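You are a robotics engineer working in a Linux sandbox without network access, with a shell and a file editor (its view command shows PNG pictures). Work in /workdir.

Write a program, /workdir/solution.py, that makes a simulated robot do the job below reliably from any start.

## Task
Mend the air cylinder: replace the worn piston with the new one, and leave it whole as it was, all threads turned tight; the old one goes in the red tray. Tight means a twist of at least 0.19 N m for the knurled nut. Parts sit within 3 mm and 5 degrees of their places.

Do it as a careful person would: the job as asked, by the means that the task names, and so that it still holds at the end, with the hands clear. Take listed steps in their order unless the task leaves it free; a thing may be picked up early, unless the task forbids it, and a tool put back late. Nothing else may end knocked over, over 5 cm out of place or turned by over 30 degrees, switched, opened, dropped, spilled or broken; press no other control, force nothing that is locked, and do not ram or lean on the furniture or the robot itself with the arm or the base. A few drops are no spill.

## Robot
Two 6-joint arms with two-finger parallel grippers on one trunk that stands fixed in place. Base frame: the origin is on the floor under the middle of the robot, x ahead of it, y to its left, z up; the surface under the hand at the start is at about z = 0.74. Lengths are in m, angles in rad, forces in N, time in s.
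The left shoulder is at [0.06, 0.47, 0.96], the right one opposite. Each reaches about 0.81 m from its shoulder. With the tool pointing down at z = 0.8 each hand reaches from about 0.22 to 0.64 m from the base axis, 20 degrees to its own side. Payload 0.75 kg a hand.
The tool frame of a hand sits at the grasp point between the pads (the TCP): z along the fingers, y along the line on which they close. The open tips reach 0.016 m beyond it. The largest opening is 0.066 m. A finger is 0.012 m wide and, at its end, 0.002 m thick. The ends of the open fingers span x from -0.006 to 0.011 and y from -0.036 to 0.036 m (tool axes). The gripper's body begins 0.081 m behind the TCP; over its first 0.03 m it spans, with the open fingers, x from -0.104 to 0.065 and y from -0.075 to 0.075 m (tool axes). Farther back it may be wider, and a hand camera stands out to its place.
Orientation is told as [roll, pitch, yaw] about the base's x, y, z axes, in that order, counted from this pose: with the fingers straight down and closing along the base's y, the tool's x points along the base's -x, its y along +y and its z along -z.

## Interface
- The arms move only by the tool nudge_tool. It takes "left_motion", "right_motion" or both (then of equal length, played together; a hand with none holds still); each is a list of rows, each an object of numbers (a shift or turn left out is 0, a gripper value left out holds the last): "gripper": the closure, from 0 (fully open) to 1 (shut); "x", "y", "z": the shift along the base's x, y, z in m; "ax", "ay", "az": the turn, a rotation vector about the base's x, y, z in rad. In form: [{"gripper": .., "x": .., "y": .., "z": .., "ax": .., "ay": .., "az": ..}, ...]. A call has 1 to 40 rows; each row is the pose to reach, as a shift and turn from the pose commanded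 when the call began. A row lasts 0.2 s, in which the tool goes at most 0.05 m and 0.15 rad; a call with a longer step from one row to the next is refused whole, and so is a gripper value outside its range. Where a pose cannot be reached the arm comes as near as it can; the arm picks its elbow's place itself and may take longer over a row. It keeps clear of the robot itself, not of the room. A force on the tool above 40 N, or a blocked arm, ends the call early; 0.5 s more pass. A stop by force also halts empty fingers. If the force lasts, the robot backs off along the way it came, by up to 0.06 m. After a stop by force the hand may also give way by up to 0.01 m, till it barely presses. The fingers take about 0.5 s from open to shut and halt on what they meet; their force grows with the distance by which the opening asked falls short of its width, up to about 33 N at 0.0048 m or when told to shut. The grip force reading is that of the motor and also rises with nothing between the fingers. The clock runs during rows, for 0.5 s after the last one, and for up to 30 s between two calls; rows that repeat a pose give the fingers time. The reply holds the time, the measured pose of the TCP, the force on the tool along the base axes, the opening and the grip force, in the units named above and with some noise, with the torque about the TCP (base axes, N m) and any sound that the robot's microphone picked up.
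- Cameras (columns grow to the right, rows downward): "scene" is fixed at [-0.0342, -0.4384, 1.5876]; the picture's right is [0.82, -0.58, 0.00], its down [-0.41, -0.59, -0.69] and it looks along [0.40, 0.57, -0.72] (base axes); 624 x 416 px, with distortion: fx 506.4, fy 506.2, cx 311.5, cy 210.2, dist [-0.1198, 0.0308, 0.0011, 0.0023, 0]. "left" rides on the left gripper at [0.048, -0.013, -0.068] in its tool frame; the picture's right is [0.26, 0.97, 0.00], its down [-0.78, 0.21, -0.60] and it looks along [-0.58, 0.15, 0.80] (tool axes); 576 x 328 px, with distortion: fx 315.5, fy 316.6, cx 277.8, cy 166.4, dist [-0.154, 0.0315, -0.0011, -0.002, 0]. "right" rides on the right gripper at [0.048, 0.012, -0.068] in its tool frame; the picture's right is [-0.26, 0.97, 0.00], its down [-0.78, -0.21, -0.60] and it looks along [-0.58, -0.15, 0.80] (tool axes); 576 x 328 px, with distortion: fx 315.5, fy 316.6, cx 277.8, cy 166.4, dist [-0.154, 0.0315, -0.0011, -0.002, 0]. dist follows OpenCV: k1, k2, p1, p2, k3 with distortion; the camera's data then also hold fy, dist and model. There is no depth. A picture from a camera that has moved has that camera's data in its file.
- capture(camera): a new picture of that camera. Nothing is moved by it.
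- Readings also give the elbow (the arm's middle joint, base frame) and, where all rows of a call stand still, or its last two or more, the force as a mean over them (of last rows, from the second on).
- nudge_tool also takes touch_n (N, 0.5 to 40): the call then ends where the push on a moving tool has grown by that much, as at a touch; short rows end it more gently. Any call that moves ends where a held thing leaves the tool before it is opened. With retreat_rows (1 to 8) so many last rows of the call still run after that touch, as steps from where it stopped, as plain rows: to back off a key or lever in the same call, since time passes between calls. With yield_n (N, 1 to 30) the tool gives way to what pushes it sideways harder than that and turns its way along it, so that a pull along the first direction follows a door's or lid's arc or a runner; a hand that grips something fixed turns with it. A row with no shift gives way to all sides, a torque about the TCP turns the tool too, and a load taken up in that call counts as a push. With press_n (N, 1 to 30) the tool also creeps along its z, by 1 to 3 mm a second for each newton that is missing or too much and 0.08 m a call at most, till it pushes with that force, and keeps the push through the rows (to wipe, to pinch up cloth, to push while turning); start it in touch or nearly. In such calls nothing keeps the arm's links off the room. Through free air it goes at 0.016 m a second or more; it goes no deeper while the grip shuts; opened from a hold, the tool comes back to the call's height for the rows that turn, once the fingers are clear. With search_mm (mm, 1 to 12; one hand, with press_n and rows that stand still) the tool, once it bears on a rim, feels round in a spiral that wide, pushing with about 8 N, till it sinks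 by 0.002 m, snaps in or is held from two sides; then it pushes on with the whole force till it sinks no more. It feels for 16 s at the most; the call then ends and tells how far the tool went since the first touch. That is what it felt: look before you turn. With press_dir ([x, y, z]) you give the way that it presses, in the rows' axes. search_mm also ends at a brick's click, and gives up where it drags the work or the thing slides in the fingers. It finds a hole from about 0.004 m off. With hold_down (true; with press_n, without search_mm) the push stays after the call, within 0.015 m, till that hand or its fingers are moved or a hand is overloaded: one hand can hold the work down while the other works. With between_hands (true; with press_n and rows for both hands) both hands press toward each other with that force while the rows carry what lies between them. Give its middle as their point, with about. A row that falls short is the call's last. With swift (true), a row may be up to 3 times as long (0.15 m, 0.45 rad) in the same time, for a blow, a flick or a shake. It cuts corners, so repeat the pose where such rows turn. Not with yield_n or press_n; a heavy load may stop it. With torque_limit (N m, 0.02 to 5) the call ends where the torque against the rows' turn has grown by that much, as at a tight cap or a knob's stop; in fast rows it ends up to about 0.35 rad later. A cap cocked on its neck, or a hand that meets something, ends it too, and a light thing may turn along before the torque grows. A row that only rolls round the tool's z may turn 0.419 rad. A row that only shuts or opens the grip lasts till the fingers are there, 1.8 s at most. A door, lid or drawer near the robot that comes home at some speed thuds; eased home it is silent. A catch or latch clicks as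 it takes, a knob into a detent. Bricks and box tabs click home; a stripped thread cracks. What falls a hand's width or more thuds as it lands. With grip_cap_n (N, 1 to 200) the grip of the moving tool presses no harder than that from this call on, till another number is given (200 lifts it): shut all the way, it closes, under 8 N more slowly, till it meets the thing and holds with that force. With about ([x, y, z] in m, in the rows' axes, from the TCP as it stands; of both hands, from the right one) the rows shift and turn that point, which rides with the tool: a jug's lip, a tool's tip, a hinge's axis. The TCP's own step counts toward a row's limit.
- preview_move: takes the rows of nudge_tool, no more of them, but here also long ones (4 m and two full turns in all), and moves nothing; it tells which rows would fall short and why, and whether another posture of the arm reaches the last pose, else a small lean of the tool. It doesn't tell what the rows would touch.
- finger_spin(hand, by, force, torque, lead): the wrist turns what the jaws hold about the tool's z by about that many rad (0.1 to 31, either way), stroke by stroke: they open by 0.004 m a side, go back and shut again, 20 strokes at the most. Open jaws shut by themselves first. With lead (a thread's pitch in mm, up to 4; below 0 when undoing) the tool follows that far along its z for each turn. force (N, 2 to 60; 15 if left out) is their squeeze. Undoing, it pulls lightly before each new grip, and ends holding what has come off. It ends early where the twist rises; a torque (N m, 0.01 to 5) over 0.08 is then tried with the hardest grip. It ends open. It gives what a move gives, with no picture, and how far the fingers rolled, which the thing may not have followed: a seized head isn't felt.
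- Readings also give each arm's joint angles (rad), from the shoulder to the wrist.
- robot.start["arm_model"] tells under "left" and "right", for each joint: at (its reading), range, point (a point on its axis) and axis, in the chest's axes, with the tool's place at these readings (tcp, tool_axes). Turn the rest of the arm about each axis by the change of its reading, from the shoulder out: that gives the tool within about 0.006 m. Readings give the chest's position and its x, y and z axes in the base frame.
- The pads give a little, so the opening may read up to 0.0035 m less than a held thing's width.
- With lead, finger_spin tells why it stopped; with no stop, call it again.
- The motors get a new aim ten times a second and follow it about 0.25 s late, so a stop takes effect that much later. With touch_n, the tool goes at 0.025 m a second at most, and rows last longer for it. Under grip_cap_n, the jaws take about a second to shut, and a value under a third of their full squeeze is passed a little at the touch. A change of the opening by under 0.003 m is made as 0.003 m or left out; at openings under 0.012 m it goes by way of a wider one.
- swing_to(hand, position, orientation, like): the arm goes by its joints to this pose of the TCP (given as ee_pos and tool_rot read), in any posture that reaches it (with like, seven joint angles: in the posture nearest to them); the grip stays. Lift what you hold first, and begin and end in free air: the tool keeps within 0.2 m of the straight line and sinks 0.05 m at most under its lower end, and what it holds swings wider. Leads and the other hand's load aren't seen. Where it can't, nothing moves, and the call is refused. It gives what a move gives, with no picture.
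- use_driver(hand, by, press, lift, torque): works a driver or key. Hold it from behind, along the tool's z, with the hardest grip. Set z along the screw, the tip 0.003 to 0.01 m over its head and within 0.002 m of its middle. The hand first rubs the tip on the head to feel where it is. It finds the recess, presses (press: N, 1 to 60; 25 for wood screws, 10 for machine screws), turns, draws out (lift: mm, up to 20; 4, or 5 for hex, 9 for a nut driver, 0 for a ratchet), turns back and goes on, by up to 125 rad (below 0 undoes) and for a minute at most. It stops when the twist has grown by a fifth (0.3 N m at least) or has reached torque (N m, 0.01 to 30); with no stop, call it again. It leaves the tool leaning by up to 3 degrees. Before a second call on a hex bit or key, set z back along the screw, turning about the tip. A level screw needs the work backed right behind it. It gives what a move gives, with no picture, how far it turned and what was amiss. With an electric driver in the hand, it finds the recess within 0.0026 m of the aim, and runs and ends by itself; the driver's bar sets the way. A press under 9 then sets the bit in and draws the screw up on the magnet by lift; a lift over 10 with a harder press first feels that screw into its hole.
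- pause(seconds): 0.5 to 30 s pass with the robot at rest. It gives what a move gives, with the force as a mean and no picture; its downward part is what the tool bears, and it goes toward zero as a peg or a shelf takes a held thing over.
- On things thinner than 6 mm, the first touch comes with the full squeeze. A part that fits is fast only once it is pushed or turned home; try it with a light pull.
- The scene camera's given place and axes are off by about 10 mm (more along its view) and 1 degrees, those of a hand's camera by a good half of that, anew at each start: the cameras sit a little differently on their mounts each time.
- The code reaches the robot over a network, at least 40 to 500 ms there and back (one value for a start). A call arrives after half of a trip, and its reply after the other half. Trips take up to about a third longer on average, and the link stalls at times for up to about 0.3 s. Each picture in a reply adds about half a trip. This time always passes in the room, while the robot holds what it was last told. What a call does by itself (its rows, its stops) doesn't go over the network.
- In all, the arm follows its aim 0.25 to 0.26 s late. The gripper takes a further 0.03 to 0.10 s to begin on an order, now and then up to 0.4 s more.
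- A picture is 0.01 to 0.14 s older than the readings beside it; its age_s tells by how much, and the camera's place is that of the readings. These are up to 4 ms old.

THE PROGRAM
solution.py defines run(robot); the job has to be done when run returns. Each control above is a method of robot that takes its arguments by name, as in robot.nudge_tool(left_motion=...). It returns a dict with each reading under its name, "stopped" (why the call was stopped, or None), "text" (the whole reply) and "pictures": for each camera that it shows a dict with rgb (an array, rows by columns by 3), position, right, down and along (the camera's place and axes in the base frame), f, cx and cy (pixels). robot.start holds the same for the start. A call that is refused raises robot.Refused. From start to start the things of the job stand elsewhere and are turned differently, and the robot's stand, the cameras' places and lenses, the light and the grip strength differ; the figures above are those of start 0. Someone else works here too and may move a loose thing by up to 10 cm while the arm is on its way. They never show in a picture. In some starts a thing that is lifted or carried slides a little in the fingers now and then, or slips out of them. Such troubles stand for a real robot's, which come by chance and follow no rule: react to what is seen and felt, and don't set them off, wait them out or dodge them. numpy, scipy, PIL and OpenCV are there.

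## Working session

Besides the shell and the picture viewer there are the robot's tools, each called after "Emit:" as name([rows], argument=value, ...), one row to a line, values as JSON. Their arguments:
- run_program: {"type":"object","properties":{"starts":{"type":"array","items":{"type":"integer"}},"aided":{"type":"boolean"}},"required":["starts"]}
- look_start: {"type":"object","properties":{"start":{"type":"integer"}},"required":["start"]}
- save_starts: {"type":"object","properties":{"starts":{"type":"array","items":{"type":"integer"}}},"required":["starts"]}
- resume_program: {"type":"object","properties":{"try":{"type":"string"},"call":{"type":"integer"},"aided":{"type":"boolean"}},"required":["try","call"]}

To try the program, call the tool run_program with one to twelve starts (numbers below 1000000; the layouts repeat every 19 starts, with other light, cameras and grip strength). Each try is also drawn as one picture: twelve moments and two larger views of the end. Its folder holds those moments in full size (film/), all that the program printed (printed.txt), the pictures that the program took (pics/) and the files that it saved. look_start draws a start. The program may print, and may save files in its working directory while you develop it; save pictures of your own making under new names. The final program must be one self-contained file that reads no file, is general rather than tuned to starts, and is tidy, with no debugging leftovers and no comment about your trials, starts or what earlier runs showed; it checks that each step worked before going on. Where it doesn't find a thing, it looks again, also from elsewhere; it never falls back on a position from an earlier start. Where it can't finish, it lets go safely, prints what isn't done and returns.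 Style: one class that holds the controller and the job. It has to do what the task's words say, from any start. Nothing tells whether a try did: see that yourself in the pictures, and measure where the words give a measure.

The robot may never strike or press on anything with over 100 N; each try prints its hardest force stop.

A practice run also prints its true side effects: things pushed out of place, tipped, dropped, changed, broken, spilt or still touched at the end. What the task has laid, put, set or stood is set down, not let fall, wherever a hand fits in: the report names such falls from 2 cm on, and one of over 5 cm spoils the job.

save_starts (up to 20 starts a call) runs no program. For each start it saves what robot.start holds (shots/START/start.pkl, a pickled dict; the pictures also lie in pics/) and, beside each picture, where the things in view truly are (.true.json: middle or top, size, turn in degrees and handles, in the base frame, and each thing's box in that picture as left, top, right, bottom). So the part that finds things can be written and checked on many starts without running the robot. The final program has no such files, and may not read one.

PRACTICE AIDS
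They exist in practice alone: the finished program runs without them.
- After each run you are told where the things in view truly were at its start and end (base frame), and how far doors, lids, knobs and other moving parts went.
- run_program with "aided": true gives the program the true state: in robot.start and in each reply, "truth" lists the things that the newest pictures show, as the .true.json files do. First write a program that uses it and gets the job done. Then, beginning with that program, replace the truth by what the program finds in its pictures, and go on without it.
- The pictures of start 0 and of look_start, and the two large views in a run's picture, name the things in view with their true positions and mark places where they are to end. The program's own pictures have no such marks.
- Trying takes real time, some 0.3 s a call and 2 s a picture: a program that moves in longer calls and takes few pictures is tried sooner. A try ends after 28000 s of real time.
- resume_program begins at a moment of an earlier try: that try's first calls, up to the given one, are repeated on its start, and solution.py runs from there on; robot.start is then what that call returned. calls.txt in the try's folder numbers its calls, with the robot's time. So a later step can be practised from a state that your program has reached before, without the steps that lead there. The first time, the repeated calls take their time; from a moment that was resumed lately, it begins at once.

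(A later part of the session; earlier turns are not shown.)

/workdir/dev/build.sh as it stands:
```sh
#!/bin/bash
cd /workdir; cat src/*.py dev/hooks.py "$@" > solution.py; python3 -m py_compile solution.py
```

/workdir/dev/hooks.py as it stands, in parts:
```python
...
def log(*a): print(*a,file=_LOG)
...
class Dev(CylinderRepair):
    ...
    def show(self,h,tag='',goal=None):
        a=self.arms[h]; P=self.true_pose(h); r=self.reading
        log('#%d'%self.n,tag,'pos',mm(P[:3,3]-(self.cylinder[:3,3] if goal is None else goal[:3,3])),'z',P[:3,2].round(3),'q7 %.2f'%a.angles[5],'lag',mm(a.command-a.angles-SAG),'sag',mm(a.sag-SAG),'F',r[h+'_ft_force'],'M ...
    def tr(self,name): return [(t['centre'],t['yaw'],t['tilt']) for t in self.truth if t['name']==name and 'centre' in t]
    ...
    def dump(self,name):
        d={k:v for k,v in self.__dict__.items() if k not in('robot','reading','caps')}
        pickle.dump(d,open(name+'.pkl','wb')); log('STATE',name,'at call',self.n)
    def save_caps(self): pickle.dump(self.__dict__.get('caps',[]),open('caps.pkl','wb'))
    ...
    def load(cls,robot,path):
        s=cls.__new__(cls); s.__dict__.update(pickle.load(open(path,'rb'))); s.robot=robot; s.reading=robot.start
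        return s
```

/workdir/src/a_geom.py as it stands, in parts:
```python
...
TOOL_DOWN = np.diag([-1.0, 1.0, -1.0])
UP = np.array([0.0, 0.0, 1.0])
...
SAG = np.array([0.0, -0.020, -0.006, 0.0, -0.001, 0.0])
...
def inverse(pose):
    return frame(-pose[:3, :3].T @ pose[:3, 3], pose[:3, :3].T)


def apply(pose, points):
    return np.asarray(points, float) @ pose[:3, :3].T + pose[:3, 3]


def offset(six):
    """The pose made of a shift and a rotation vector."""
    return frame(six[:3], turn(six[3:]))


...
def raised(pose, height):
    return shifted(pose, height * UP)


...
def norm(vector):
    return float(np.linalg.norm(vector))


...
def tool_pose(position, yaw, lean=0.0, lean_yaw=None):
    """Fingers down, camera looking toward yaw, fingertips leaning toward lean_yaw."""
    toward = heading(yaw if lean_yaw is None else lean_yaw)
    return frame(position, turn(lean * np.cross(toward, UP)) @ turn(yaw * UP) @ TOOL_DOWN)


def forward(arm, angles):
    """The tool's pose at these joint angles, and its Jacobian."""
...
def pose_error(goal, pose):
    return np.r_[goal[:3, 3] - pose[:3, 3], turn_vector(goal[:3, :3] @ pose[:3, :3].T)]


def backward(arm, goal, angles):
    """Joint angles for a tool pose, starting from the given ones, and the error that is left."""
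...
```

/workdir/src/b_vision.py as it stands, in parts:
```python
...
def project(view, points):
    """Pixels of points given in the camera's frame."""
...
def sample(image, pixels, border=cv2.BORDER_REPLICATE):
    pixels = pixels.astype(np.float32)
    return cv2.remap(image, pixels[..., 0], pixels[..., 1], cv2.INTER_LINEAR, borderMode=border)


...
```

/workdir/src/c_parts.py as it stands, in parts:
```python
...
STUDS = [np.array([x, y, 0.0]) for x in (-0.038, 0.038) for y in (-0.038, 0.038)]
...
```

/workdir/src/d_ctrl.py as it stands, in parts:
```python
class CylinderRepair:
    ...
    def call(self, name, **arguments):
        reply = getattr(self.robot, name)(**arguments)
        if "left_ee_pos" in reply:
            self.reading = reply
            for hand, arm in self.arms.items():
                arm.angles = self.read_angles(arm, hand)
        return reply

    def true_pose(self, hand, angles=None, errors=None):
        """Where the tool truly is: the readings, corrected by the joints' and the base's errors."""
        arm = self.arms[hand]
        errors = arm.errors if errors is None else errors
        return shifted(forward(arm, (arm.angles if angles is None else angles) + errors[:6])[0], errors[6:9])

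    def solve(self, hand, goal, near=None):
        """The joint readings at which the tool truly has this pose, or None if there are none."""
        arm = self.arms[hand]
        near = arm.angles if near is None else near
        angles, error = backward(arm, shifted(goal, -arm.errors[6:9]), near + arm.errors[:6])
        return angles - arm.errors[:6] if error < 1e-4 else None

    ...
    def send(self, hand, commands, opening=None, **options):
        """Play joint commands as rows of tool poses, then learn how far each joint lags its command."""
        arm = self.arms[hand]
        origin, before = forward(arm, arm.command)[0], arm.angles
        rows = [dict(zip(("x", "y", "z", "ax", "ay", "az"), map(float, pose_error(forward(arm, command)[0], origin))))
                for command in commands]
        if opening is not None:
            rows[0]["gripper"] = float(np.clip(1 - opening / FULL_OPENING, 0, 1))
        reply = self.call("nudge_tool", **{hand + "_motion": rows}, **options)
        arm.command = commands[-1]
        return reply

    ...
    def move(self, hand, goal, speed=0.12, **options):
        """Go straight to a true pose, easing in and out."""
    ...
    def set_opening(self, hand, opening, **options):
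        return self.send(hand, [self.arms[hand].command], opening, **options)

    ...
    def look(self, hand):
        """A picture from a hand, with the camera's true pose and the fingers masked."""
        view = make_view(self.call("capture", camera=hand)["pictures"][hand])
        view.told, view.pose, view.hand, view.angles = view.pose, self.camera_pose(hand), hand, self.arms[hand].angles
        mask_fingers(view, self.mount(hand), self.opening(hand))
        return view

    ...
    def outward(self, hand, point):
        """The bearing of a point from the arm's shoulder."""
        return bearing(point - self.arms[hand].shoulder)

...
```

View /tmp/m.png

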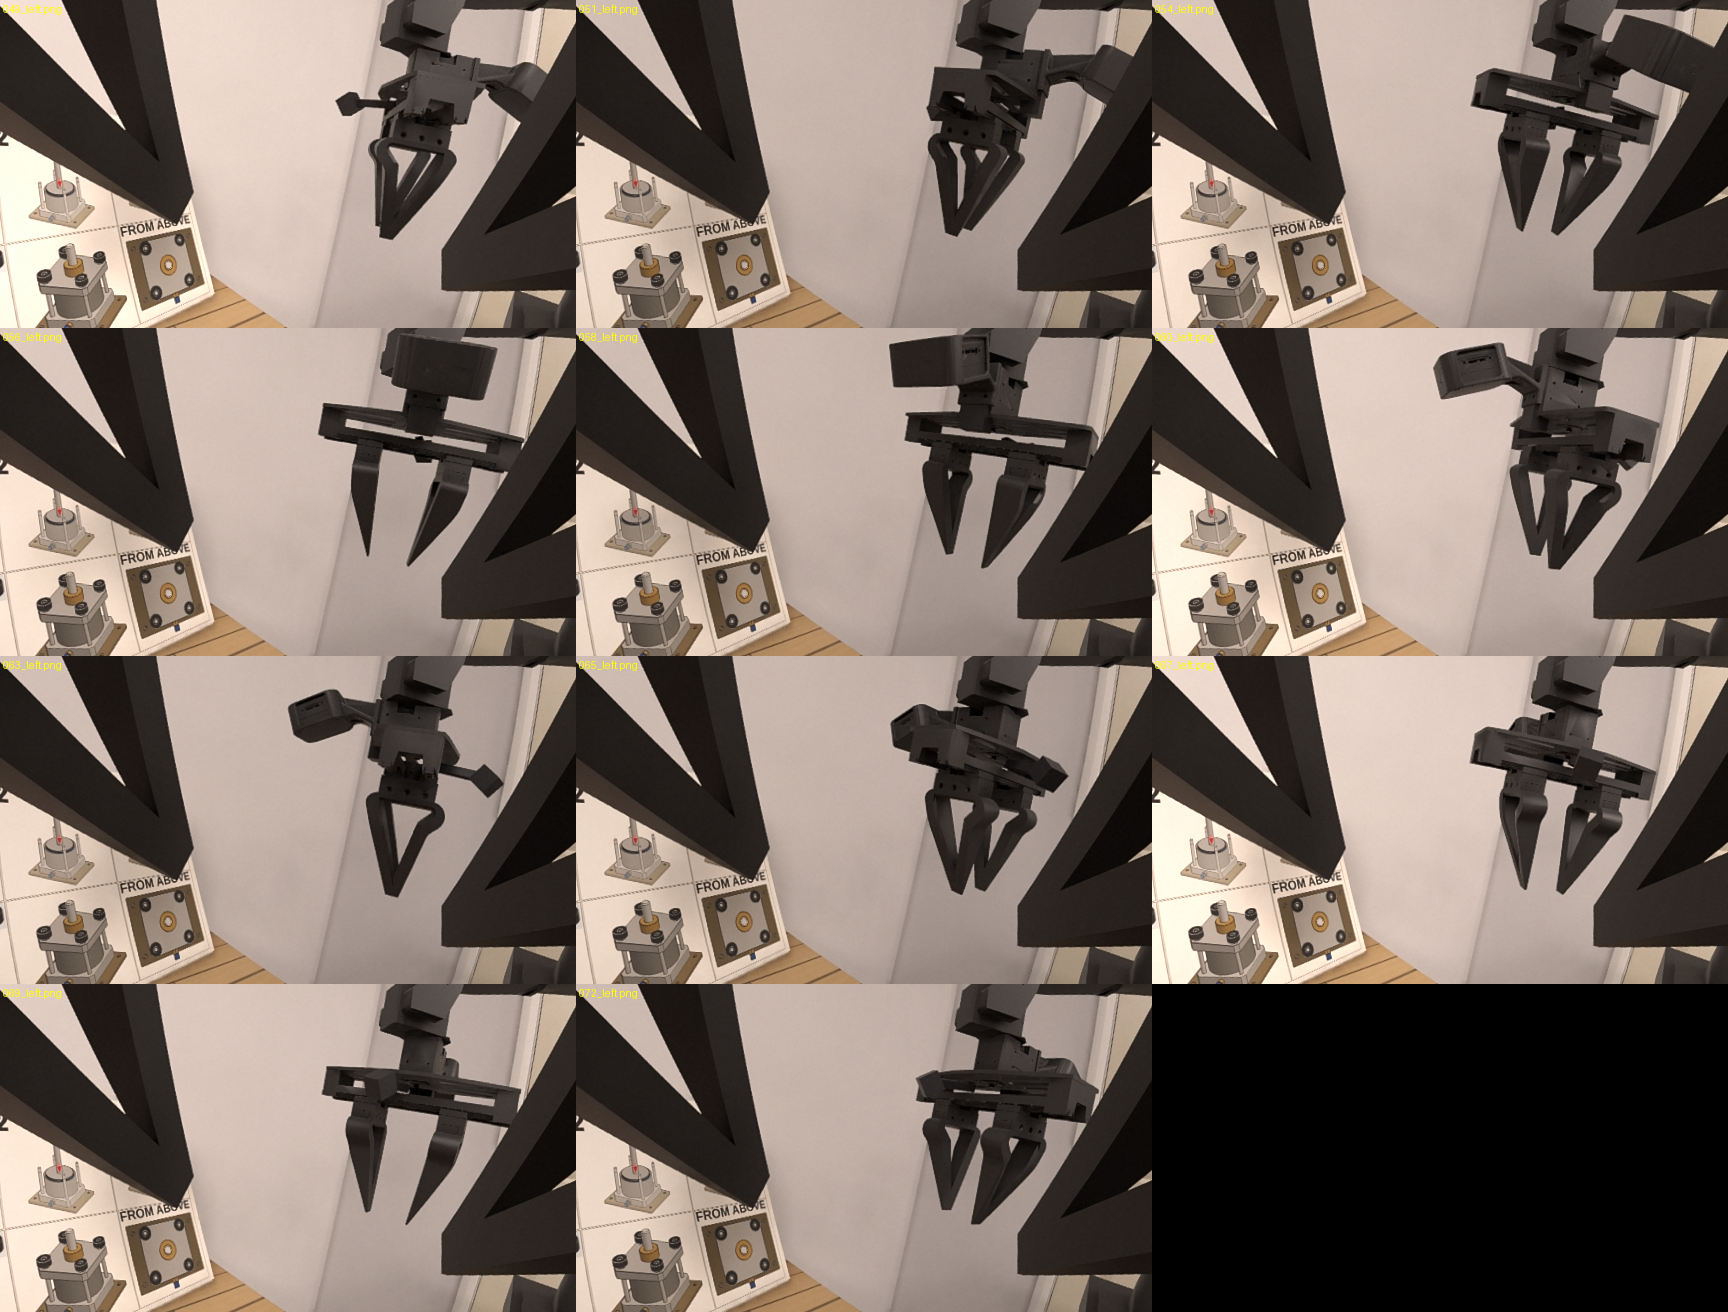

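```bash
cd /workdir && cat > dev/lib.py <<'E'
import glob
exec(''.join(open(f).read() for f in sorted(glob.glob('/workdir/src/*.py'))))
import pickle
np.set_printoptions(precision=4,suppress=True,linewidth=220)
def mm(v): return np.round(np.asarray(v)*1e3,1)
E
cat > dev/hull.py <<'E'
exec(open('/workdir/dev/lib.py').read())
rec=pickle.load(open('runs/006_start0/hand.pkl','rb'))
xs=np.arange(-0.12,0.09,0.002); ys=np.arange(-0.1,0.1,0.002); zs=np.arange(-0.16,0.024,0.002)
G=np.stack(np.meshgrid(xs,ys,zs,indexing='ij'),-1)
def carve(pts,d):
    ok=np.ones(pts.shape[:-1],np.float32)
    for v,T in rec:
        m=np.clip((120-v.image.mean(2))/40+.5,0,1).astype(np.float32)
        px=project(v,apply(offset(d)@inverse(v.pose)@T,pts.reshape(-1,3)))
        n=len(px); pad=(-n)%1000
        px=np.r_[px,np.zeros((pad,2))].reshape(-1,1000,2)
        ok=np.minimum(ok,sample(m,px).ravel()[:n].reshape(ok.shape))
    return ok
sub=G[40:80,25:75,45:]
from scipy.optimize import minimize
f=lambda p:-carve(sub,np.r_[p[0]*1e-3,0,0,0,0,p[1]*1e-2]).sum()
r=minimize(f,[0,0],method='Nelder-Mead',options=dict(initial_simplex=[[0,0],[2,0],[0,1]],xatol=.1,fatol=1,maxfev=50)); print(r.x,r.fun,f([0,0]))
H=carve(G,np.r_[r.x[0]*1e-3,0,0,0,0,r.x[1]*1e-2])>.5
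for k in range(len(zs)-1,-1,-3):
    i,jj=np.nonzero(H[:,:,k])
    if len(i)==0: print('%4.0f'%(zs[k]*1e3)); continue
    p=ys[jj]>0
    print('z %4.0f x %4.0f %4.0f  y %4.0f %4.0f  rmax %.1f'%(zs[k]*1e3,xs[i].min()*1e3,xs[i].max()*1e3,ys[jj].min()*1e3,ys[jj].max()*1e3,np.hypot(xs[i],ys[jj]).max()*1e3),'inner',np.abs(ys[jj]).min().round(3))
top=np.where(H.any(2),len(zs)-1-H[:,:,::-1].argmax(2),0)
im=cv2.applyColorMap((top*255/len(zs)).astype(np.uint8),cv2.COLORMAP_JET)
a=(H.any(1)*255).astype(np.uint8); b=(H.any(0)*255).astype(np.uint8)
out=np.zeros((110,310,3),np.uint8); out[:len(xs),:len(ys)]=im; out[:len(zs),102:102+len(xs)]=a.T[...,None]; out[:len(zs),208:208+len(ys)]=b.T[...,None]
cv2.imwrite('/tmp/h.png',cv2.resize(out,None,fx=5,fy=5,interpolation=cv2.INTER_NEAREST))
E
python dev/hull.py
```

```text
[ 0.7748 -1.4573] -9960.861328125 -8735.769
  22
z   16 x    0    6  y   16   18  rmax 19.0 inner 0.016
z   10 x   -4    8  y  -20   20  rmax 21.5 inner 0.016
z    4 x   -6   12  y  -22   24  rmax 25.3 inner 0.016
z   -2 x  -10   12  y  -26   28  rmax 28.3 inner 0.016
z   -8 x  -12   14  y  -28   30  rmax 31.0 inner 0.018
z  -14 x  -16   16  y  -30   34  rmax 34.2 inner 0.018
z  -20 x  -18   16  y  -34   36  rmax 36.9 inner 0.018
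z  -26 x  -20   18  y  -36   40  rmax 40.2 inner 0.02
z  -32 x  -24   20  y  -38   42  rmax 42.9 inner 0.02
z  -38 x  -26   24  y  -40   44  rmax 44.9 inner 0.02
z  -44 x  -28   30  y  -42   42  rmax 47.7 inner 0.022
z  -50 x  -30   30  y  -42   42  rmax 49.4 inner 0.022
z  -56 x  -28   26  y  -42   48  rmax 48.2 inner 0.02
z  -62 x  -22   20  y  -42   48  rmax 48.0 inner 0.022
z  -68 x  -22   20  y  -44   48  rmax 48.0 inner 0.022
z  -74 x  -26   56  y  -74   78  rmax 78.1 inner 0.0
z  -80 x  -30   60  y  -76   78  rmax 78.1 inner 0.0
z  -86 x  -38   58  y  -76   78  rmax 78.1 inner 0.0
z  -92 x  -40   22  y  -76   76  rmax 76.4 inner 0.0
z  -98 x -106   26  y  -72   70  rmax 106.5 inner 0.0
z -104 x -110   18  y  -28   26  rmax 110.2 inner 0.0
z -110 x -112   14  y  -30   28  rmax 112.3 inner 0.0
z -116 x -112   10  y  -30   32  rmax 112.9 inner 0.0
z -122 x -102   10  y  -26   30  rmax 103.9 inner 0.0
z -128 x  -92   16  y  -24   24  rmax 92.2 inner 0.0
z -134 x  -80   18  y  -18   22  rmax 80.6 inner 0.0
z -140 x  -32   16  y  -16   28  rmax 37.7 inner 0.0
z -146 x  -16   16  y  -16   20  rmax 20.4 inner 0.0
z -152 x  -16   16  y  -16   18  rmax 18.4 inner 0.0
z -158 x  -18   18  y  -18   20  rmax 20.0 inner 0.0
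```

View /tmp/h.png

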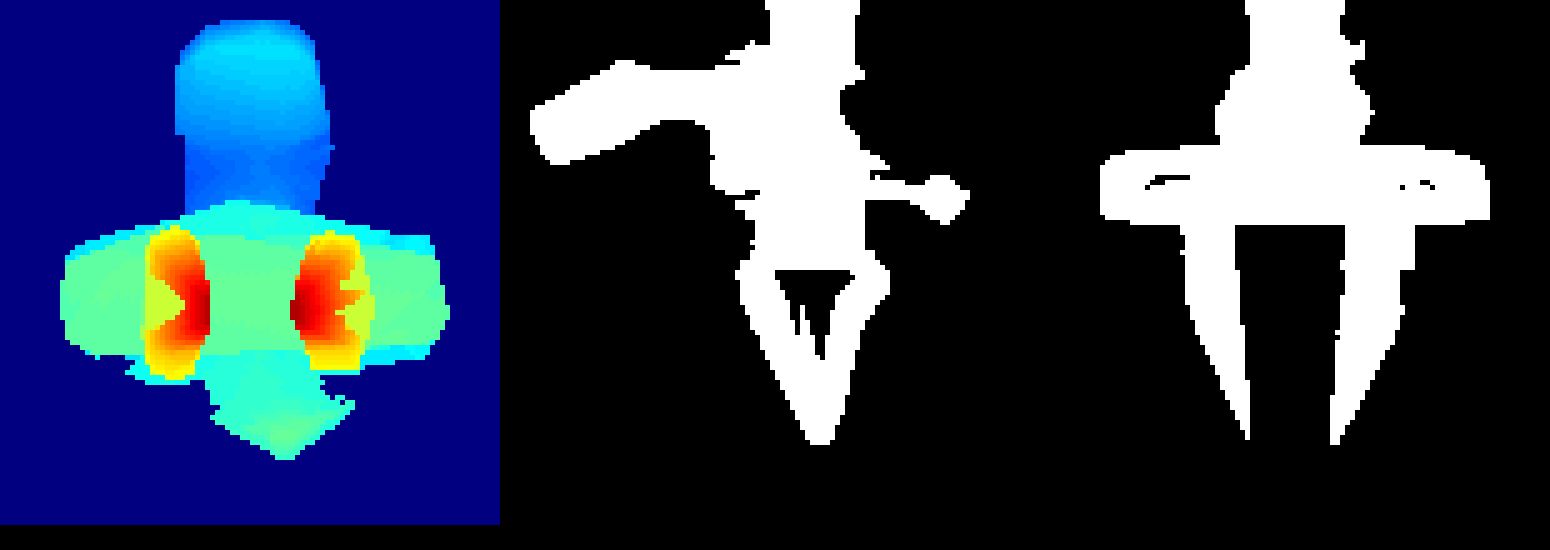

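```bash
cd /workdir && python - <<'E'
s=open('src/d_ctrl.py').read()
old=s[s.index('        rows = [dict(zip(('):s.index('        if opening is not None:')]
new='''        rows, last = [], np.zeros(3)
        for command in commands:
            step = pose_error(forward(arm, command)[0], origin)
            other = step[3:] * (1 - 2 * np.pi / max(norm(step[3:]), 1e-9))
            last = step[3:] = min(step[3:].copy(), other, key=lambda vector: norm(vector - last))
            rows.append(dict(zip(("x", "y", "z", "ax", "ay", "az"), step.tolist())))
'''
s=s.replace(old,new).replace("origin, before = forward(arm, arm.command)[0], arm.angles","origin = forward(arm, arm.command)[0]")
open('src/d_ctrl.py','w').write(s)
E
cat > dev/e6.py <<'E'
def run(robot):
    j=Dev.load(robot,'/workdir/runs/004_start0/s1.pkl')
    try: go(j,robot)
    finally: j.save_caps()
def roll(j,h,q7,dz=0,**k):
    a=j.arms[h]; d=backward(a,raised(forward(a,a.command)[0],dz),a.command)[0]; d[5]=q7
    n=int(abs(d[5]-a.command[5])/0.4)+1
    return j.send(h,[a.command+(d-a.command)*(i+1)/n for i in range(n)],**k)
def lift(j,h,dz):
    a=j.arms[h]; d=backward(a,raised(forward(a,a.command)[0],dz),a.command)[0]
    return j.send(h,[a.command+(d-a.command)*(i+1)/3 for i in range(3)])
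def swing(j,h,q):
    a=j.arms[h]; P=forward(a,q)[0]
    r=j.call('swing_to',hand=h,position=P[:3,3].tolist(),orientation=Rotation.from_matrix(P[:3,:3]@TOOL_DOWN).as_euler('xyz').tolist())
    a.command=q.copy(); return r
def go(j,robot):
    h='right'; a=j.arms[h]; a.sag=SAG.copy(); log(a.limits)
    nut=apply(j.cylinder,STUDS[0]); out=j.outward(h,nut)
    g=tool_pose(nut+0.022*UP,out)
    j.move(h,raised(g,0.10),learn=False); j.show(h,'up',raised(g,.1))
    log(robot.preview_move(right_motion=[{'x':0.01}])['text'])
    log(robot.preview_move(right_motion=[{'x':0.4}])['text'])
    r=swing(j,h,j.solve(h,raised(g,0.12))); log(r['text']); j.show(h,'swung',raised(g,.12))
    for q in (-2.8,-1.4,0,1.4,2.8,0):
        roll(j,h,q,opening=0.032); j.show(h,'free %.1f'%q,raised(g,.12))
    for dz in (0.06,0.1,0.06,0.1,0.04):
        j.move(h,raised(g,dz),learn=False); j.show(h,'dz',raised(g,dz))
    j.move(h,g,0.05,learn=False); j.show(h,'down',g)
    for k in range(14):
        roll(j,h,2.8); j.show(h,'back',g)
        j.set_opening(h,0.0 if k==0 else 0.021); j.show(h,'grip',g)
        if k==0:
            for q in (2.77,2.74,2.71,2.68,2.6): roll(j,h,q); j.show(h,'crack',g)
        roll(j,h,-2.8,0.0011); j.show(h,'turned',g)
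        if k>2:
            z=j.true_pose(h)[2,3]; lift(j,h,0.016); j.show(h,'pull',g)
            if j.true_pose(h)[2,3]-z>0.004: break
            lift(j,h,-0.016); j.show(h,'unpull',g)
        j.set_opening(h,0.032); j.look(h); log(k,j.tr('knurled nut'))
    j.look(h); log(k,j.tr('knurled nut'))
    j.dump('s2')
E
dev/build.sh dev/e6.py
```

```text
(no output)
```

Emit:
resume_program(try="004_start0", call=22, aided=true)

```text
start 0: the program ran to its end; ended at 89 s after 41 calls; force stops 0; side effects: cy nut2 is still touched; picture: runs/007_start0/film.png
truly, at the start (base frame, m): new piston middle [0.231, 0.255, 0.802], turned -117.0 degrees; cylinder head middle [0.326, -0.01, 0.839], turned -90.0 degrees; knurled nut middle [0.288, 0.028, 0.846], turned -90.0 degrees; knurled nut middle [0.364, 0.028, 0.846], turned -90.0 degrees; knurled nut middle [0.288, -0.048, 0.846], turned -90.0 degrees; knurled nut middle [0.364, -0.048, 0.846], turned -90.0 degrees; worn piston middle [0.326, -0.01, 0.832], turned -90.0 degrees; red tray top [0.376, 0.187, 0.744], turned -95.0 degrees; red tray middle [0.376, 0.187, 0.755], turned -95.0 degrees; cylinder leaflet middle [0.635, -0.053, 0.873], turned -79.0 degrees; black plug middle [0.412, 0.365, 0.746], turned -90.0 degrees; black lead middle [0.288, 0.39, 0.743]; black plug middle [0.412, 0.415, 0.746], turned -90.0 degrees; black plug middle [0.412, 0.465, 0.746], turned -90.0 degrees; black lead middle [0.288, 0.49, 0.743]; black plug middle [0.412, 0.515, 0.746], turned -90.0 degrees
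truly, at the end (base frame, m): new piston middle [0.231, 0.255, 0.802], turned -117.0 degrees; cylinder head middle [0.326, -0.01, 0.839], turned -90.0 degrees; knurled nut middle [0.288, 0.028, 0.846], turned -90.0 degrees; knurled nut middle [0.288, -0.048, 0.847], turned 87.0 degrees; red tray top [0.376, 0.187, 0.744], turned -95.0 degrees; red tray middle [0.376, 0.187, 0.755], turned -95.0 degrees; black lead middle [0.288, 0.39, 0.743]; black plug middle [0.412, 0.365, 0.746], turned -90.0 degrees; black plug middle [0.412, 0.415, 0.746], turned -90.0 degrees; cylinder leaflet middle [0.635, -0.053, 0.873], turned -79.0 degrees; black lead middle [0.288, 0.49, 0.743]; black plug middle [0.412, 0.465, 0.746], turned -90.0 degrees; black plug middle [0.412, 0.515, 0.746], turned -90.0 degrees; black plug middle [0.412, 0.564, 0.746], turned -90.0 degrees
```

```bash
cd /workdir && cut -c1-330 runs/007_start0/dev.log | sed 's/ sag \[[^]]*\]//'
```

```text
[[-3.0543 -1.8151  0.0349 -3.0543 -1.8326 -3.0543]
 [ 3.0543  1.2217  3.1067  3.0543  2.1991  3.0543]]
#23 up pos [-0.1 -0.9 -1.3] z [ 0.003 -0.001 -1.   ] q7 0.02 lag [ -2.6 -10.7 -16.6   0.8  11.3  -6.9] F [-0.2, 0.5, -2.0] M [0.06, -0.01, 0.0] open 0.04 0.0
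every row is in reach
right hand would fall short: row 1 (row 1: the arm is stretched; short by 0.242 m and 0.0 rad; no clear posture reaches the last pose from here)
 #24 t=50.6 swing_to {'hand': 'right', 'position': [0.28791171109745906, -0.04717362923311205, 0.9780218634926258], 'orientation': [-0.004542043298988219, -0.001694347727859924, 1.0601318978108174]} | 
clock: 50.6
left_ee_pos: [0.2989, 0.3306, 1.0507]
left_tool_rot: [0.002, -0.01, -0.503]
left_ft_force: [0.6, -0.4, -0.7]
left_ft_torque: [-0.01, -0.01, 0.01]
left_opening: 0.066
left_finger_force: 0.1
left_joint angles: [0.529, -0.278, 0.0, 1.895, -0.002, 1.515, 0.026]
left_elbow: [0.0379, 0.4828, 1.2651]
right_ee_pos: [0.2862, -0.0497, 0.9682]
right_tool_rot: [-0.005, 0.018, 1.058]
right_ft_force: [-0.3, -2.8, -0.7]
right_ft_torque: [0.05, -0.07, -0.03]
right_opening: 0.04
right_finger_force: 0.0
right_joint angles: [1.079, 0.447, 0.0, 1.248, -0.005, 1.466, 0.021]
right_elbow: [0.147, -0.309, 1.2048]
chest position: [-0.0002, -0.0001, 0.9597]
chest axes: [[1.0, 0.0, 0.0], [0.0, 1.0, 0.0], [0.0, 0.0, 1.0]]
#24 swung pos [-1.7 -2.5 -9.8] z [-0.009 -0.017 -1.   ] q7 0.02 lag [ -0.8  13.3 -16.4   0.3  11.2  -3.2] F [-0.3, -2.8, -0.7] M [0.05, -0.07, -0.03] open 0.04 0.0
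#25 free -2.8 pos [-1.6 -2.6 -8. ] z [-0.009 -0.018 -1.   ] q7 0.02 lag [   -0.6    13.2    -9.9     0.4     3.4 -2820.6] F [-1.2, -2.9, -0.9] M [0.04, -0.03, -0.02] open 0.032 0.1
#26 free -1.4 pos [-1.6 -2.5 -7.9] z [-0.009 -0.018 -1.   ] q7 0.02 lag [   -0.6    13.3    -9.6     0.4     3.4 -1420.7] F [-0.5, -2.7, -0.6] M [0.08, 0.01, -0.02] open 0.032 0.1
#27 free 0.0 pos [-1.6 -2.5 -7.8] z [-0.009 -0.018 -1.   ] q7 0.02 lag [ -0.6  12.9  -8.6   0.4   2.6 -20.6] F [-0.8, -2.7, -0.9] M [0.1, 0.01, -0.02] open 0.032 0.0
#28 free 1.4 pos [-1.5 -2.4 -7.7] z [-0.009 -0.018 -1.   ] q7 0.02 lag [  -0.7   12.3   -7.7    0.4    2.1 1379.3] F [-1.4, -2.1, -0.9] M [0.06, -0.02, -0.01] open 0.032 0.1
#29 free 2.8 pos [-1.5 -2.4 -7.6] z [-0.009 -0.018 -1.   ] q7 0.02 lag [  -0.5   12.4   -7.5    0.4    2.1 2779.4] F [-1.3, -2.1, -0.4] M [0.06, 0.01, -0.03] open 0.032 0.0
#30 free 0.0 pos [-1.4 -2.2 -7.6] z [-0.009 -0.017 -1.   ] q7 0.02 lag [ -0.6  12.6  -7.7   0.4   3.1 -20.7] F [-1.7, -2.3, -1.1] M [0.04, 0.01, 0.0] open 0.032 0.0
#31 dz pos [-0.3  0.7 -0.2] z [-0.003 -0.    -1.   ] q7 0.03 lag [ -2.6  10.4  12.1  -0.5  -7.5 -16.1] F [0.6, 0.4, 1.2] M [-0.03, 0.02, 0.04] open 0.032 0.0
#32 dz pos [-0.9 -1.9  0.9] z [-0.001 -0.003 -1.   ] q7 0.03 lag [ -2.3  -7.1 -14.9  -2.1   2.7 -21. ] F [0.5, 0.6, -0.9] M [0.07, 0.01, 0.03] open 0.032 0.1
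#33 dz pos [ 0.2 -0.8 -0.3] z [ 0.004  0.001 -1.   ] q7 0.04 lag [ -2.1  16.9   1.    3.3   1.2 -24.1] F [0.7, 0.1, 0.7] M [-0.06, 0.05, -0.02] open 0.032 0.0
#34 dz pos [-0.2 -1.1  1.9] z [-0.    -0.002 -1.   ] q7 0.04 lag [ -1.5  -9.4  -7.9   3.6  -0.8 -24.3] F [0.6, -0.5, -1.0] M [0.04, -0.07, -0.01] open 0.032 0.0
#35 dz pos [-0.   0.1  0. ] z [ 0.     0.002 -1.   ] q7 0.04 lag [ -0.4  14.3   6.4   2.2  -2.2 -23.2] F [0.3, 0.7, 0.8] M [-0.04, 0.05, 0.01] open 0.032 0.2
#36 down pos [0.4 0.1 0.8] z [-0.001  0.    -1.   ] q7 0.03 lag [  0.8  13.4  10.6  -0.8  -7.8 -20.9] F [1.2, 0.1, 0.6] M [-0.05, 0.06, 0.0] open 0.032 0.1
#37 back pos [ 0.4 -0.   0.6] z [-0.001 -0.    -1.   ] q7 0.03 lag [   0.9   13.1   10.5   -0.8   -7.9 2765.6] F [-0.1, 1.0, 0.9] M [-0.07, 0.03, -0.01] open 0.032 0.2
#38 grip pos [ 0.5 -0.2  0.5] z [-0.001 -0.001 -1.   ] q7 0.03 lag [   1.    13.1   10.2   -0.1   -7.9 2766.5] F [0.6, 2.1, 6.4] M [-0.07, 0.07, -0.03] open 0.0239 32.8
#39 crack pos [ 0.5 -0.2  0.5] z [-0.001 -0.001 -1.   ] q7 0.03 lag [   1.1   13.4    9.5   -0.3   -7.3 2737.1] F [0.0, 1.2, 5.7] M [-0.07, 0.05, -0.05] open 0.0239 33.5
#40 crack pos [ 0.5 -0.2  0.5] z [-0.001 -0.001 -1.   ] q7 0.03 lag [   1.1   13.4    9.5   -0.3   -7.3 2707.1] F [0.4, 1.6, 6.2] M [-0.06, 0.05, -0.02] open 0.0239 32.5
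#41 crack pos [ 0.5 -0.2  0.5] z [-0.001 -0.001 -1.   ] q7 0.03 lag [   1.1   13.4    9.5   -0.3   -7.3 2677.1] F [1.7, 1.1, 6.3] M [-0.08, 0.06, -0.06] open 0.0239 33.4
#42 crack pos [ 0.5 -0.2  0.5] z [-0.001 -0.001 -1.   ] q7 0.03 lag [   1.1   13.4    9.5   -0.3   -7.3 2647.1] F [0.0, 0.4, 5.4] M [-0.07, 0.02, -0.03] open 0.0239 32.6
#43 crack pos [ 0.5 -0.2  0.5] z [-0.001 -0.001 -1.   ] q7 0.03 lag [   1.1   13.4    9.5   -0.3   -7.3 2567.1] F [0.8, 1.7, 5.4] M [-0.08, 0.04, -0.04] open 0.0239 32.8
 #44 t=72.9 nudge_tool {} | right hand out of reach, approached as far as the arm can: row 9 (row 9: joint 6 at its end (1 is at the shoulder); short by 0.001 m and 0.367 rad)
#44 turned pos [ 0.1 -0.8  0.9] z [ 0.003 -0.005 -1.   ] q7 -3.05 lag [ -1.   13.8   6.2   4.8  -5.  251. ] F [-2.0, -4.4, 7.6] M [0.14, 0.12, 0.0] open 0.0239 33.0
0 [([0.288, 0.028, 0.846], -90.0, 0), ([0.288, -0.048, 0.847], 87.0, 0), ([0.364, -0.048, 0.846], -90.0, 0)]
#47 back pos [-0.4 -1.1  1.2] z [ 0.001 -0.008 -1.   ] q7 -3.05 lag [  -1.7   13.4    8.1    5.   -10.5 5853.2] F [-0.4, -1.0, -1.0] M [0.08, -0.01, -0.03] open 0.032 0.1
#48 grip pos [-0.5 -0.9  1.2] z [ 0.002 -0.008 -1.   ] q7 -3.05 lag [  -2.4   13.3    8.3    5.9  -10.1 5852.6] F [0.3, -0.3, 2.1] M [0.0, 0.21, 0.04] open 0.0239 21.8
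 #49 t=78.1 nudge_tool {} | right hand out of reach, approached as far as the arm can: row 1 (row 1: joint 6 at its end (1 is at the shoulder); short by 0.007 m and 0.401 rad)
#49 turned pos [-0.5 -1.   1.3] z [ 0.002 -0.008 -1.   ] q7 -3.05 lag [ -2.3  12.    6.8   5.9  -7.4 252.7] F [-1.2, -0.2, 0.0] M [0.21, 0.08, -0.03] open 0.0239 21.5
1 [([0.288, 0.028, 0.846], -90.0, 0), ([0.288, -0.048, 0.847], 87.0, 0), ([0.364, -0.048, 0.846], -90.0, 0)]
#52 back pos [-0.6 -1.6  2. ] z [ 0.001 -0.013 -1.   ] q7 -3.06 lag [  -2.5   12.1    9.3    7.4  -14.5 5855.9] F [-0.8, -2.7, -0.2] M [0.03, 0.02, -0.02] open 0.032 0.1
#53 grip pos [-0.6 -1.6  2. ] z [-0.    -0.015 -1.   ] q7 -3.06 lag [  -2.6   10.9   11.4    7.5  -17.3 5856.3] F [-1.3, -2.9, -0.4] M [0.17, 0.04, -0.03] open 0.0242 21.4
 #54 t=82.1 nudge_tool {} | right hand out of reach, approached as far as the arm can: row 1 (row 1: joint 6 at its end (1 is at the shoulder); short by 0.001 m and 0.384 rad)
#54 turned pos [-0.6 -1.5  2. ] z [ 0.007 -0.019 -1.   ] q7 -3.06 lag [ -6.    8.6  11.1  16.2 -15.5 256.8] F [-0.3, -3.0, 1.7] M [0.06, 0.22, -0.04] open 0.0242 21.6
2 [([0.288, 0.028, 0.846], -90.0, 0), ([0.288, -0.048, 0.847], 87.0, 0), ([0.364, -0.048, 0.846], -90.0, 0)]
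#57 back pos [-1.2  0.2  1.6] z [ 0.011 -0.014 -1.   ] q7 -3.06 lag [  -9.5    8.1   10.7   18.1   -8.4 5856.1] F [0.1, 0.6, 0.6] M [0.0, 0.04, -0.01] open 0.0322 0.0
#58 grip pos [-0.3 -0.7  1.8] z [ 0.011 -0.015 -1.   ] q7 -3.06 lag [  -7.1    9.1    9.6   18.5   -9.  5860.2] F [0.6, 0.1, 1.6] M [-0.04, -0.12, 0.05] open 0.0242 22.2
 #59 t=86.5 nudge_tool {} | right hand out of reach, approached as far as the arm can: row 1 (row 1: joint 6 at its end (1 is at the shoulder); short by 0.002 m and 0.384 rad)
#59 turned pos [-0.3 -0.7  1.8] z [ 0.012 -0.016 -1.   ] q7 -3.06 lag [ -7.5   7.5   8.3  19.6  -6.2 259.3] F [1.1, -0.9, 0.8] M [0.13, 0.08, 0.0] open 0.0242 22.4
#60 pull pos [-1.5 -2.3  6.3] z [ 0.005 -0.034 -0.999] q7 -3.06 lag [ -9.  -13.8   3.5  21.5   0.1 257.9] F [1.7, 1.6, -12.6] M [0.1, 0.03, 0.0] open 0.0242 19.1
3 [([0.288, 0.028, 0.846], -90.0, 0), ([0.288, -0.048, 0.847], 87.0, 0)]
STATE s2 at call 61
```

```bash
cd /workdir && sed -i 's/a.command)\[0\]; d\[5\]=q7/a.command)[0].copy(); d[5]=q7/' dev/e6.py && dev/build.sh dev/e6.py
```

```text
(no output)
```

Emit:
resume_program(try="004_start0", call=22, aided=true)

```text
start 0: the program ran to its end; ended at 151 s after 62 calls; force stops 0; side effects: cy nut2 is still touched; picture: runs/008_start0/film.png
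truly, at the start (base frame, m): new piston middle [0.231, 0.255, 0.802], turned -117.0 degrees; cylinder head middle [0.326, -0.01, 0.839], turned -90.0 degrees; knurled nut middle [0.288, 0.028, 0.846], turned -90.0 degrees; knurled nut middle [0.364, 0.028, 0.846], turned -90.0 degrees; knurled nut middle [0.288, -0.048, 0.846], turned -90.0 degrees; knurled nut middle [0.364, -0.048, 0.846], turned -90.0 degrees; worn piston middle [0.326, -0.01, 0.832], turned -90.0 degrees; red tray top [0.376, 0.187, 0.744], turned -95.0 degrees; red tray middle [0.376, 0.187, 0.755], turned -95.0 degrees; cylinder leaflet middle [0.635, -0.053, 0.873], turned -79.0 degrees; black plug middle [0.412, 0.365, 0.746], turned -90.0 degrees; black lead middle [0.288, 0.39, 0.743]; black plug middle [0.412, 0.415, 0.746], turned -90.0 degrees; black plug middle [0.412, 0.465, 0.746], turned -90.0 degrees; black lead middle [0.288, 0.49, 0.743]; black plug middle [0.412, 0.515, 0.746], turned -90.0 degrees
truly, at the end (base frame, m): new piston middle [0.231, 0.255, 0.802], turned -117.0 degrees; cylinder head middle [0.326, -0.01, 0.839], turned -90.0 degrees; knurled nut middle [0.288, 0.028, 0.846], turned -90.0 degrees; knurled nut middle [0.288, -0.049, 0.86], turned 16.0 degrees; worn piston middle [0.326, -0.01, 0.832], turned -90.0 degrees; red tray top [0.376, 0.187, 0.744], turned -95.0 degrees; red tray middle [0.376, 0.187, 0.755], turned -95.0 degrees; black lead middle [0.288, 0.39, 0.743]; black plug middle [0.412, 0.365, 0.746], turned -90.0 degrees; black plug middle [0.412, 0.415, 0.746], turned -90.0 degrees; cylinder leaflet middle [0.635, -0.053, 0.873], turned -79.0 degrees; black lead middle [0.288, 0.49, 0.743]; black plug middle [0.412, 0.465, 0.746],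 turned -90.0 degrees; black plug middle [0.412, 0.515, 0.746], turned -90.0 degrees; black plug middle [0.412, 0.564, 0.746], turned -90.0 degrees
```

```bash
cd /workdir && tail -n +22 runs/008_start0/dev.log | cut -c1-330  | sed 's/ sag \[[^]]*\]//'
```

```text
right_joint angles: [1.079, 0.447, 0.0, 1.248, -0.007, 1.466, 0.021]
right_elbow: [0.147, -0.308, 1.205]
chest position: [-0.0002, -0.0001, 0.9597]
chest axes: [[1.0, 0.0, 0.0], [0.0, 1.0, 0.0], [0.0, 0.0, 1.0]]
#24 swung pos [-1.1 -2.7 -9.9] z [-0.006 -0.018 -1.   ] q7 0.02 lag [ -0.8  13.  -16.2   3.4  11.4  -2.9] F [-0.2, -2.9, -0.7] M [0.07, -0.03, -0.03] open 0.04 0.0
#25 free -2.8 pos [-1.7 -2.4 -8.1] z [-0.011 -0.019 -1.   ] q7 -2.79 lag [-0.7 12.2 -8.7 -0.1  3.  -7.1] F [-1.7, -2.6, -0.8] M [0.05, -0.01, 0.05] open 0.032 0.1
#26 free -1.4 pos [-1.3 -1.7 -7.4] z [-0.01  -0.015 -1.   ] q7 -1.40 lag [-0.5 11.9 -6.  -0.4  3.7  1.4] F [-0.6, -1.4, -0.4] M [0.02, -0.01, 0.03] open 0.032 0.0
#27 free 0.0 pos [-1.1 -1.7 -7.4] z [-0.008 -0.015 -1.   ] q7 -0.00 lag [-0.6 11.8 -5.9  0.6  3.9  3.3] F [-1.4, -1.3, -0.4] M [0.04, -0.04, 0.02] open 0.032 0.0
#28 free 1.4 pos [-1.1 -1.8 -7.4] z [-0.008 -0.017 -1.   ] q7 1.39 lag [-0.5 11.3 -4.9  0.3  2.3  7.4] F [-0.8, 0.0, 0.6] M [-0.03, 0.01, 0.01] open 0.032 0.1
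#29 free 2.8 pos [-1.3 -1.7 -6.2] z [-0.009 -0.019 -1.   ] q7 2.79 lag [-1.  10.4  0.4  0.5 -3.7  7.1] F [-2.1, -3.1, -1.1] M [0.05, -0.02, 0.03] open 0.032 0.0
#30 free 0.0 pos [-0.3 -0.8 -7.3] z [-0.005 -0.014 -1.   ] q7 0.01 lag [ -0.8   9.5  -1.8   2.3   4.8 -10.4] F [-0.1, 1.5, 1.1] M [-0.03, 0.03, 0.0] open 0.032 0.1
#31 dz pos [ 0.8 -0.   0.1] z [ 0.     0.002 -1.   ] q7 0.02 lag [-0.5 13.3  8.1  2.  -3.2 -1.2] F [0.6, -0.2, 1.5] M [-0.04, 0.06, 0.03] open 0.032 0.0
#32 dz pos [-0.7 -0.7  0.2] z [ 0.001 -0.003 -1.   ] q7 0.02 lag [  0.6 -11.2 -10.4   1.8   2.8  -3.4] F [0.9, 0.5, -2.1] M [0.06, 0.01, 0.02] open 0.032 0.1
#33 dz pos [-0.7 -0.2 -0.3] z [ 0.001  0.    -1.   ] q7 0.02 lag [-3.5 15.   4.1  3.3 -2.3 -0. ] F [1.0, 1.0, 0.8] M [-0.04, 0.07, 0.01] open 0.032 0.0
#34 dz pos [-1.   0.1  2.3] z [-0.001 -0.    -1.   ] q7 0.02 lag [ -3.7 -10.9  -3.8   1.8  -2.4  -0.6] F [-0.1, 0.7, -1.1] M [0.03, -0.04, 0.02] open 0.032 0.1
#35 dz pos [-0.   0.6  0.3] z [ 0.001  0.002 -1.   ] q7 0.01 lag [-2.7 13.   9.3 -2.  -4.1  1.9] F [-0.2, 0.3, 1.0] M [-0.04, 0.05, -0.02] open 0.032 0.0
#36 down pos [ 1.  -0.4  0.7] z [ 0.001 -0.    -1.   ] q7 0.02 lag [-0.3 13.9  9.4 -2.  -6.8  5.3] F [0.7, 1.6, 0.7] M [-0.05, 0.02, 0.01] open 0.032 0.0
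#37 back pos [ 0.1 -2.9 -3. ] z [-0.001 -0.007 -1.   ] q7 2.80 lag [-0.3 13.4 -3.4  0.   1.5  3.8] F [-0.7, -2.0, 0.7] M [0.06, 0.0, 0.02] open 0.032 0.0
#38 grip pos [-0.2 -3.3 -3. ] z [-0.001 -0.009 -1.   ] q7 2.80 lag [-0.9 13.6 -3.7  1.3 -0.5 -0.3] F [-0.9, -2.2, 2.4] M [0.02, 0.15, -0.06] open 0.0237 33.2
#39 crack pos [-0.2 -3.3 -3. ] z [-0.001 -0.01  -1.   ] q7 2.79 lag [ -0.9  13.4  -3.4   1.4  -1.1 -19.8] F [0.2, 0.0, 4.3] M [-0.01, 0.07, -0.09] open 0.0237 32.9
#40 crack pos [-0.1 -3.3 -3. ] z [-0.   -0.01 -1.  ] q7 2.76 lag [ -1.   13.5  -3.5   2.   -0.7 -15.5] F [-1.4, -2.1, 3.4] M [-0.07, 0.09, -0.1] open 0.0237 32.5
#41 crack pos [ 0.  -3.3 -3. ] z [-0.   -0.01 -1.  ] q7 2.72 lag [ -0.7  13.3  -3.2   1.9  -0.8 -11.3] F [-1.1, -1.2, 2.3] M [0.01, 0.02, -0.07] open 0.0237 33.2
#42 crack pos [ 0.1 -3.3 -3. ] z [ 0.   -0.01 -1.  ] q7 2.70 lag [ -0.6  13.3  -3.2   2.1  -0.7 -15.3] F [-1.6, -2.1, 3.0] M [0.0, -0.04, -0.11] open 0.0237 33.2
#43 crack pos [ 0.3 -3.3 -3. ] z [ 0.001 -0.01  -1.   ] q7 2.61 lag [ -0.7  13.2  -3.1   3.2  -0.4 -10.6] F [0.3, -0.3, 1.5] M [-0.01, 0.0, -0.04] open 0.0237 32.9
#44 turned pos [-1.7 -2.1 -2.1] z [-0.006 -0.012 -1.   ] q7 -2.79 lag [-3.8  9.1  3.2 -1.4 -7.8 -9.5] F [-2.3, -2.5, 6.3] M [0.05, -0.11, -0.05] open 0.0235 33.0
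0 [([0.288, 0.028, 0.846], -90.0, 0), ([0.288, -0.048, 0.848], -128.0, 0)]
#47 back pos [-0.7 -1.7 -2.3] z [-0.003 -0.009 -1.   ] q7 2.79 lag [-2.5  9.1  2.9 -1.  -3.3  7.4] F [-0.2, 0.5, 0.4] M [-0.01, 0.02, 0.02] open 0.0324 0.1
#48 grip pos [ 0.1 -1.7 -2.7] z [-0.    -0.009 -1.   ] q7 2.80 lag [-1.9  8.4  2.6  1.3 -0.7  0.2] F [-0.1, 1.0, 5.8] M [-0.1, 0.11, 0.01] open 0.0239 22.3
#49 turned pos [-0.8 -1.3 -1.7] z [-0.003 -0.007 -1.   ] q7 -2.79 lag [-2.8  8.6  2.  -1.6  0.1 -7. ] F [0.3, 1.5, 6.2] M [-0.13, -0.04, -0.04] open 0.0239 22.3
1 [([0.288, 0.028, 0.846], -90.0, 0), ([0.288, -0.048, 0.849], -169.0, 0)]
#52 back pos [-0.2 -2.3 -2.9] z [-0.    -0.008 -1.   ] q7 2.80 lag [-1.7  8.9 -3.1  0.6  5.1  0.5] F [0.3, -1.0, -0.2] M [0.05, -0.01, -0.04] open 0.032 0.1
#53 grip pos [ 0.1 -2.4 -2.9] z [ 0.001 -0.008 -1.   ] q7 2.80 lag [-1.5  8.8 -3.   1.9  5.2 -0.2] F [-0.2, 1.5, 1.5] M [0.03, 0.08, 0.02] open 0.0237 18.6
#54 turned pos [-1.  -1.5 -1.8] z [-0.003 -0.008 -1.   ] q7 -2.79 lag [-3.2  7.   0.3 -1.   2.3 -9.3] F [-0.5, -1.2, 5.5] M [-0.08, -0.02, -0.04] open 0.0237 17.9
2 [([0.288, 0.028, 0.846], -90.0, 0), ([0.288, -0.048, 0.85], 148.0, 0)]
#57 back pos [-0.5 -3.4 -2.6] z [-0.004 -0.013 -1.   ] q7 2.79 lag [-0.9  7.2 -3.1  0.   0.4  6.5] F [-0.2, -1.3, -0.8] M [0.04, -0.01, 0.0] open 0.0315 0.0
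#58 grip pos [-0.  -2.7 -2.7] z [-0.001 -0.011 -1.   ] q7 2.80 lag [-1.3  6.5 -2.1  1.8  3.2 -3.1] F [-0.4, -0.9, 0.1] M [0.07, -0.04, 0.0] open 0.0237 18.9
#59 turned pos [-0.4 -1.1 -1.4] z [-0.002 -0.006 -1.   ] q7 -2.79 lag [ -2.4   5.5   0.3  -1.4   5.8 -10.8] F [0.6, 2.0, -0.7] M [-0.04, -0.03, 0.0] open 0.0237 18.2
#60 pull pos [-2.1 -2.4  1.6] z [-0.01 -0.02 -1.  ] q7 -2.79 lag [ -4.2 -15.2 -10.7  -1.4  22.1  -7. ] F [2.8, 6.8, -13.1] M [0.1, -0.02, 0.01] open 0.0237 18.5
#61 unpull pos [-1.8 -2.2  1.5] z [-0.006 -0.015 -1.   ] q7 -2.79 lag [ -4.2   8.7   5.4  -0.4 -12.2  -7.4] F [-3.0, -3.8, 10.1] M [-0.11, 0.04, 0.01] open 0.0237 18.4
3 [([0.288, 0.028, 0.846], -90.0, 0), ([0.288, -0.048, 0.851], 117.0, 0)]
#64 back pos [-0.  -1.7  0.1] z [ 0.    -0.008 -1.   ] q7 2.80 lag [-2.2  8.4  0.8  1.4  1.7  3.6] F [-0.1, -0.9, 0.6] M [0.02, 0.02, -0.03] open 0.0315 0.0
#65 grip pos [-0.  -1.7  0.1] z [ 0.    -0.008 -1.   ] q7 2.80 lag [-2.2  8.4  0.8  1.4  1.7 -1.4] F [-0.1, 0.6, 2.7] M [0.0, 0.0, -0.03] open 0.0239 22.1
#66 turned pos [-0.8 -1.6  0.8] z [-0.004 -0.008 -1.   ] q7 -2.79 lag [-2.5  7.5  0.9 -1.7  1.  -5.8] F [-2.4, -3.4, 8.7] M [-0.03, -0.06, -0.05] open 0.0239 22.0
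#67 pull pos [-2.7 -3.2  2.7] z [-0.011 -0.021 -1.   ] q7 -2.80 lag [ -4.2 -13.4 -14.   -2.   21.3  -0.8] F [2.1, 6.6, -12.2] M [0.12, -0.03, -0.02] open 0.0237 18.6
#68 unpull pos [-2.4 -3.   2.7] z [-0.008 -0.017 -1.   ] q7 -2.80 lag [ -4.1   9.9   3.5  -1.6 -14.4  -0.1] F [-4.3, -5.0, 8.2] M [-0.15, 0.04, -0.03] open 0.0237 18.1
4 [([0.288, 0.028, 0.846], -90.0, 0), ([0.288, -0.048, 0.852], 87.0, 0)]
#71 back pos [ 0.2 -2.6  1.4] z [-0.002 -0.009 -1.   ] q7 2.80 lag [-0.3  9.3 -0.1 -0.3 -0.6  3.9] F [-0.2, -1.9, -0.1] M [0.07, -0.02, -0.02] open 0.0315 0.1
#72 grip pos [ 0.2 -2.5  1.5] z [-0.001 -0.01  -1.   ] q7 2.80 lag [-0.8  9.4  0.1  0.9 -0.6  2.4] F [-1.4, -2.1, 1.3] M [0.05, -0.02, -0.04] open 0.0239 22.4
#73 turned pos [-1.2 -1.7  2.2] z [-0.003 -0.01  -1.   ] q7 -2.79 lag [ -3.8   7.8   1.5  -0.1  -2.  -10.8] F [-1.1, -3.3, 7.6] M [0.03, -0.1, -0.04] open 0.0239 22.2
#74 pull pos [-2.7 -3.   4.5] z [-0.009 -0.022 -1.   ] q7 -2.79 lag [ -5.3 -12.7 -12.7   0.2  19.7  -5.8] F [2.5, 6.6, -10.3] M [0.1, -0.04, -0.02] open 0.0237 19.6
#75 unpull pos [-2.2 -2.4  4. ] z [-0.003 -0.013 -1.   ] q7 -2.79 lag [-5.4 12.2  0.3  1.3 -7.6 -5.8] F [-2.6, -3.8, 9.6] M [-0.11, 0.01, -0.06] open 0.0237 17.8
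5 [([0.288, 0.028, 0.846], -90.0, 0), ([0.288, -0.048, 0.853], 55.0, 0)]
#78 back pos [-0.4 -3.   2.5] z [-0.002 -0.01  -1.   ] q7 2.80 lag [-1.1 10.8 -2.7  0.2 -0.2  4.4] F [-1.7, -3.6, 0.8] M [0.06, -0.02, -0.01] open 0.0315 0.1
#79 grip pos [ 0.  -3.1  2.5] z [-0.001 -0.011 -1.   ] q7 2.80 lag [-0.8 10.7 -2.5  1.5 -0.   1.8] F [-0.6, -2.4, 0.8] M [0.03, 0.06, -0.02] open 0.0242 19.1
#80 turned pos [-1.5 -1.7  3.5] z [-0.005 -0.009 -1.   ] q7 -2.79 lag [-3.3  8.5  0.9 -2.6 -1.9 -7.5] F [-0.3, -2.5, 4.8] M [0.03, 0.03, -0.01] open 0.0242 19.5
#81 pull pos [-2.1 -3.   8.9] z [-0.013 -0.025 -1.   ] q7 -2.80 lag [ -3.6 -11.6  -2.9  -1.5   4.4  -2.5] F [0.8, 1.7, -1.9] M [0.12, -0.03, -0.03] open 0.0242 19.1
6 [([0.288, 0.028, 0.846], -90.0, 0), ([0.288, -0.049, 0.86], 16.0, 2)]
STATE s2 at call 82
```

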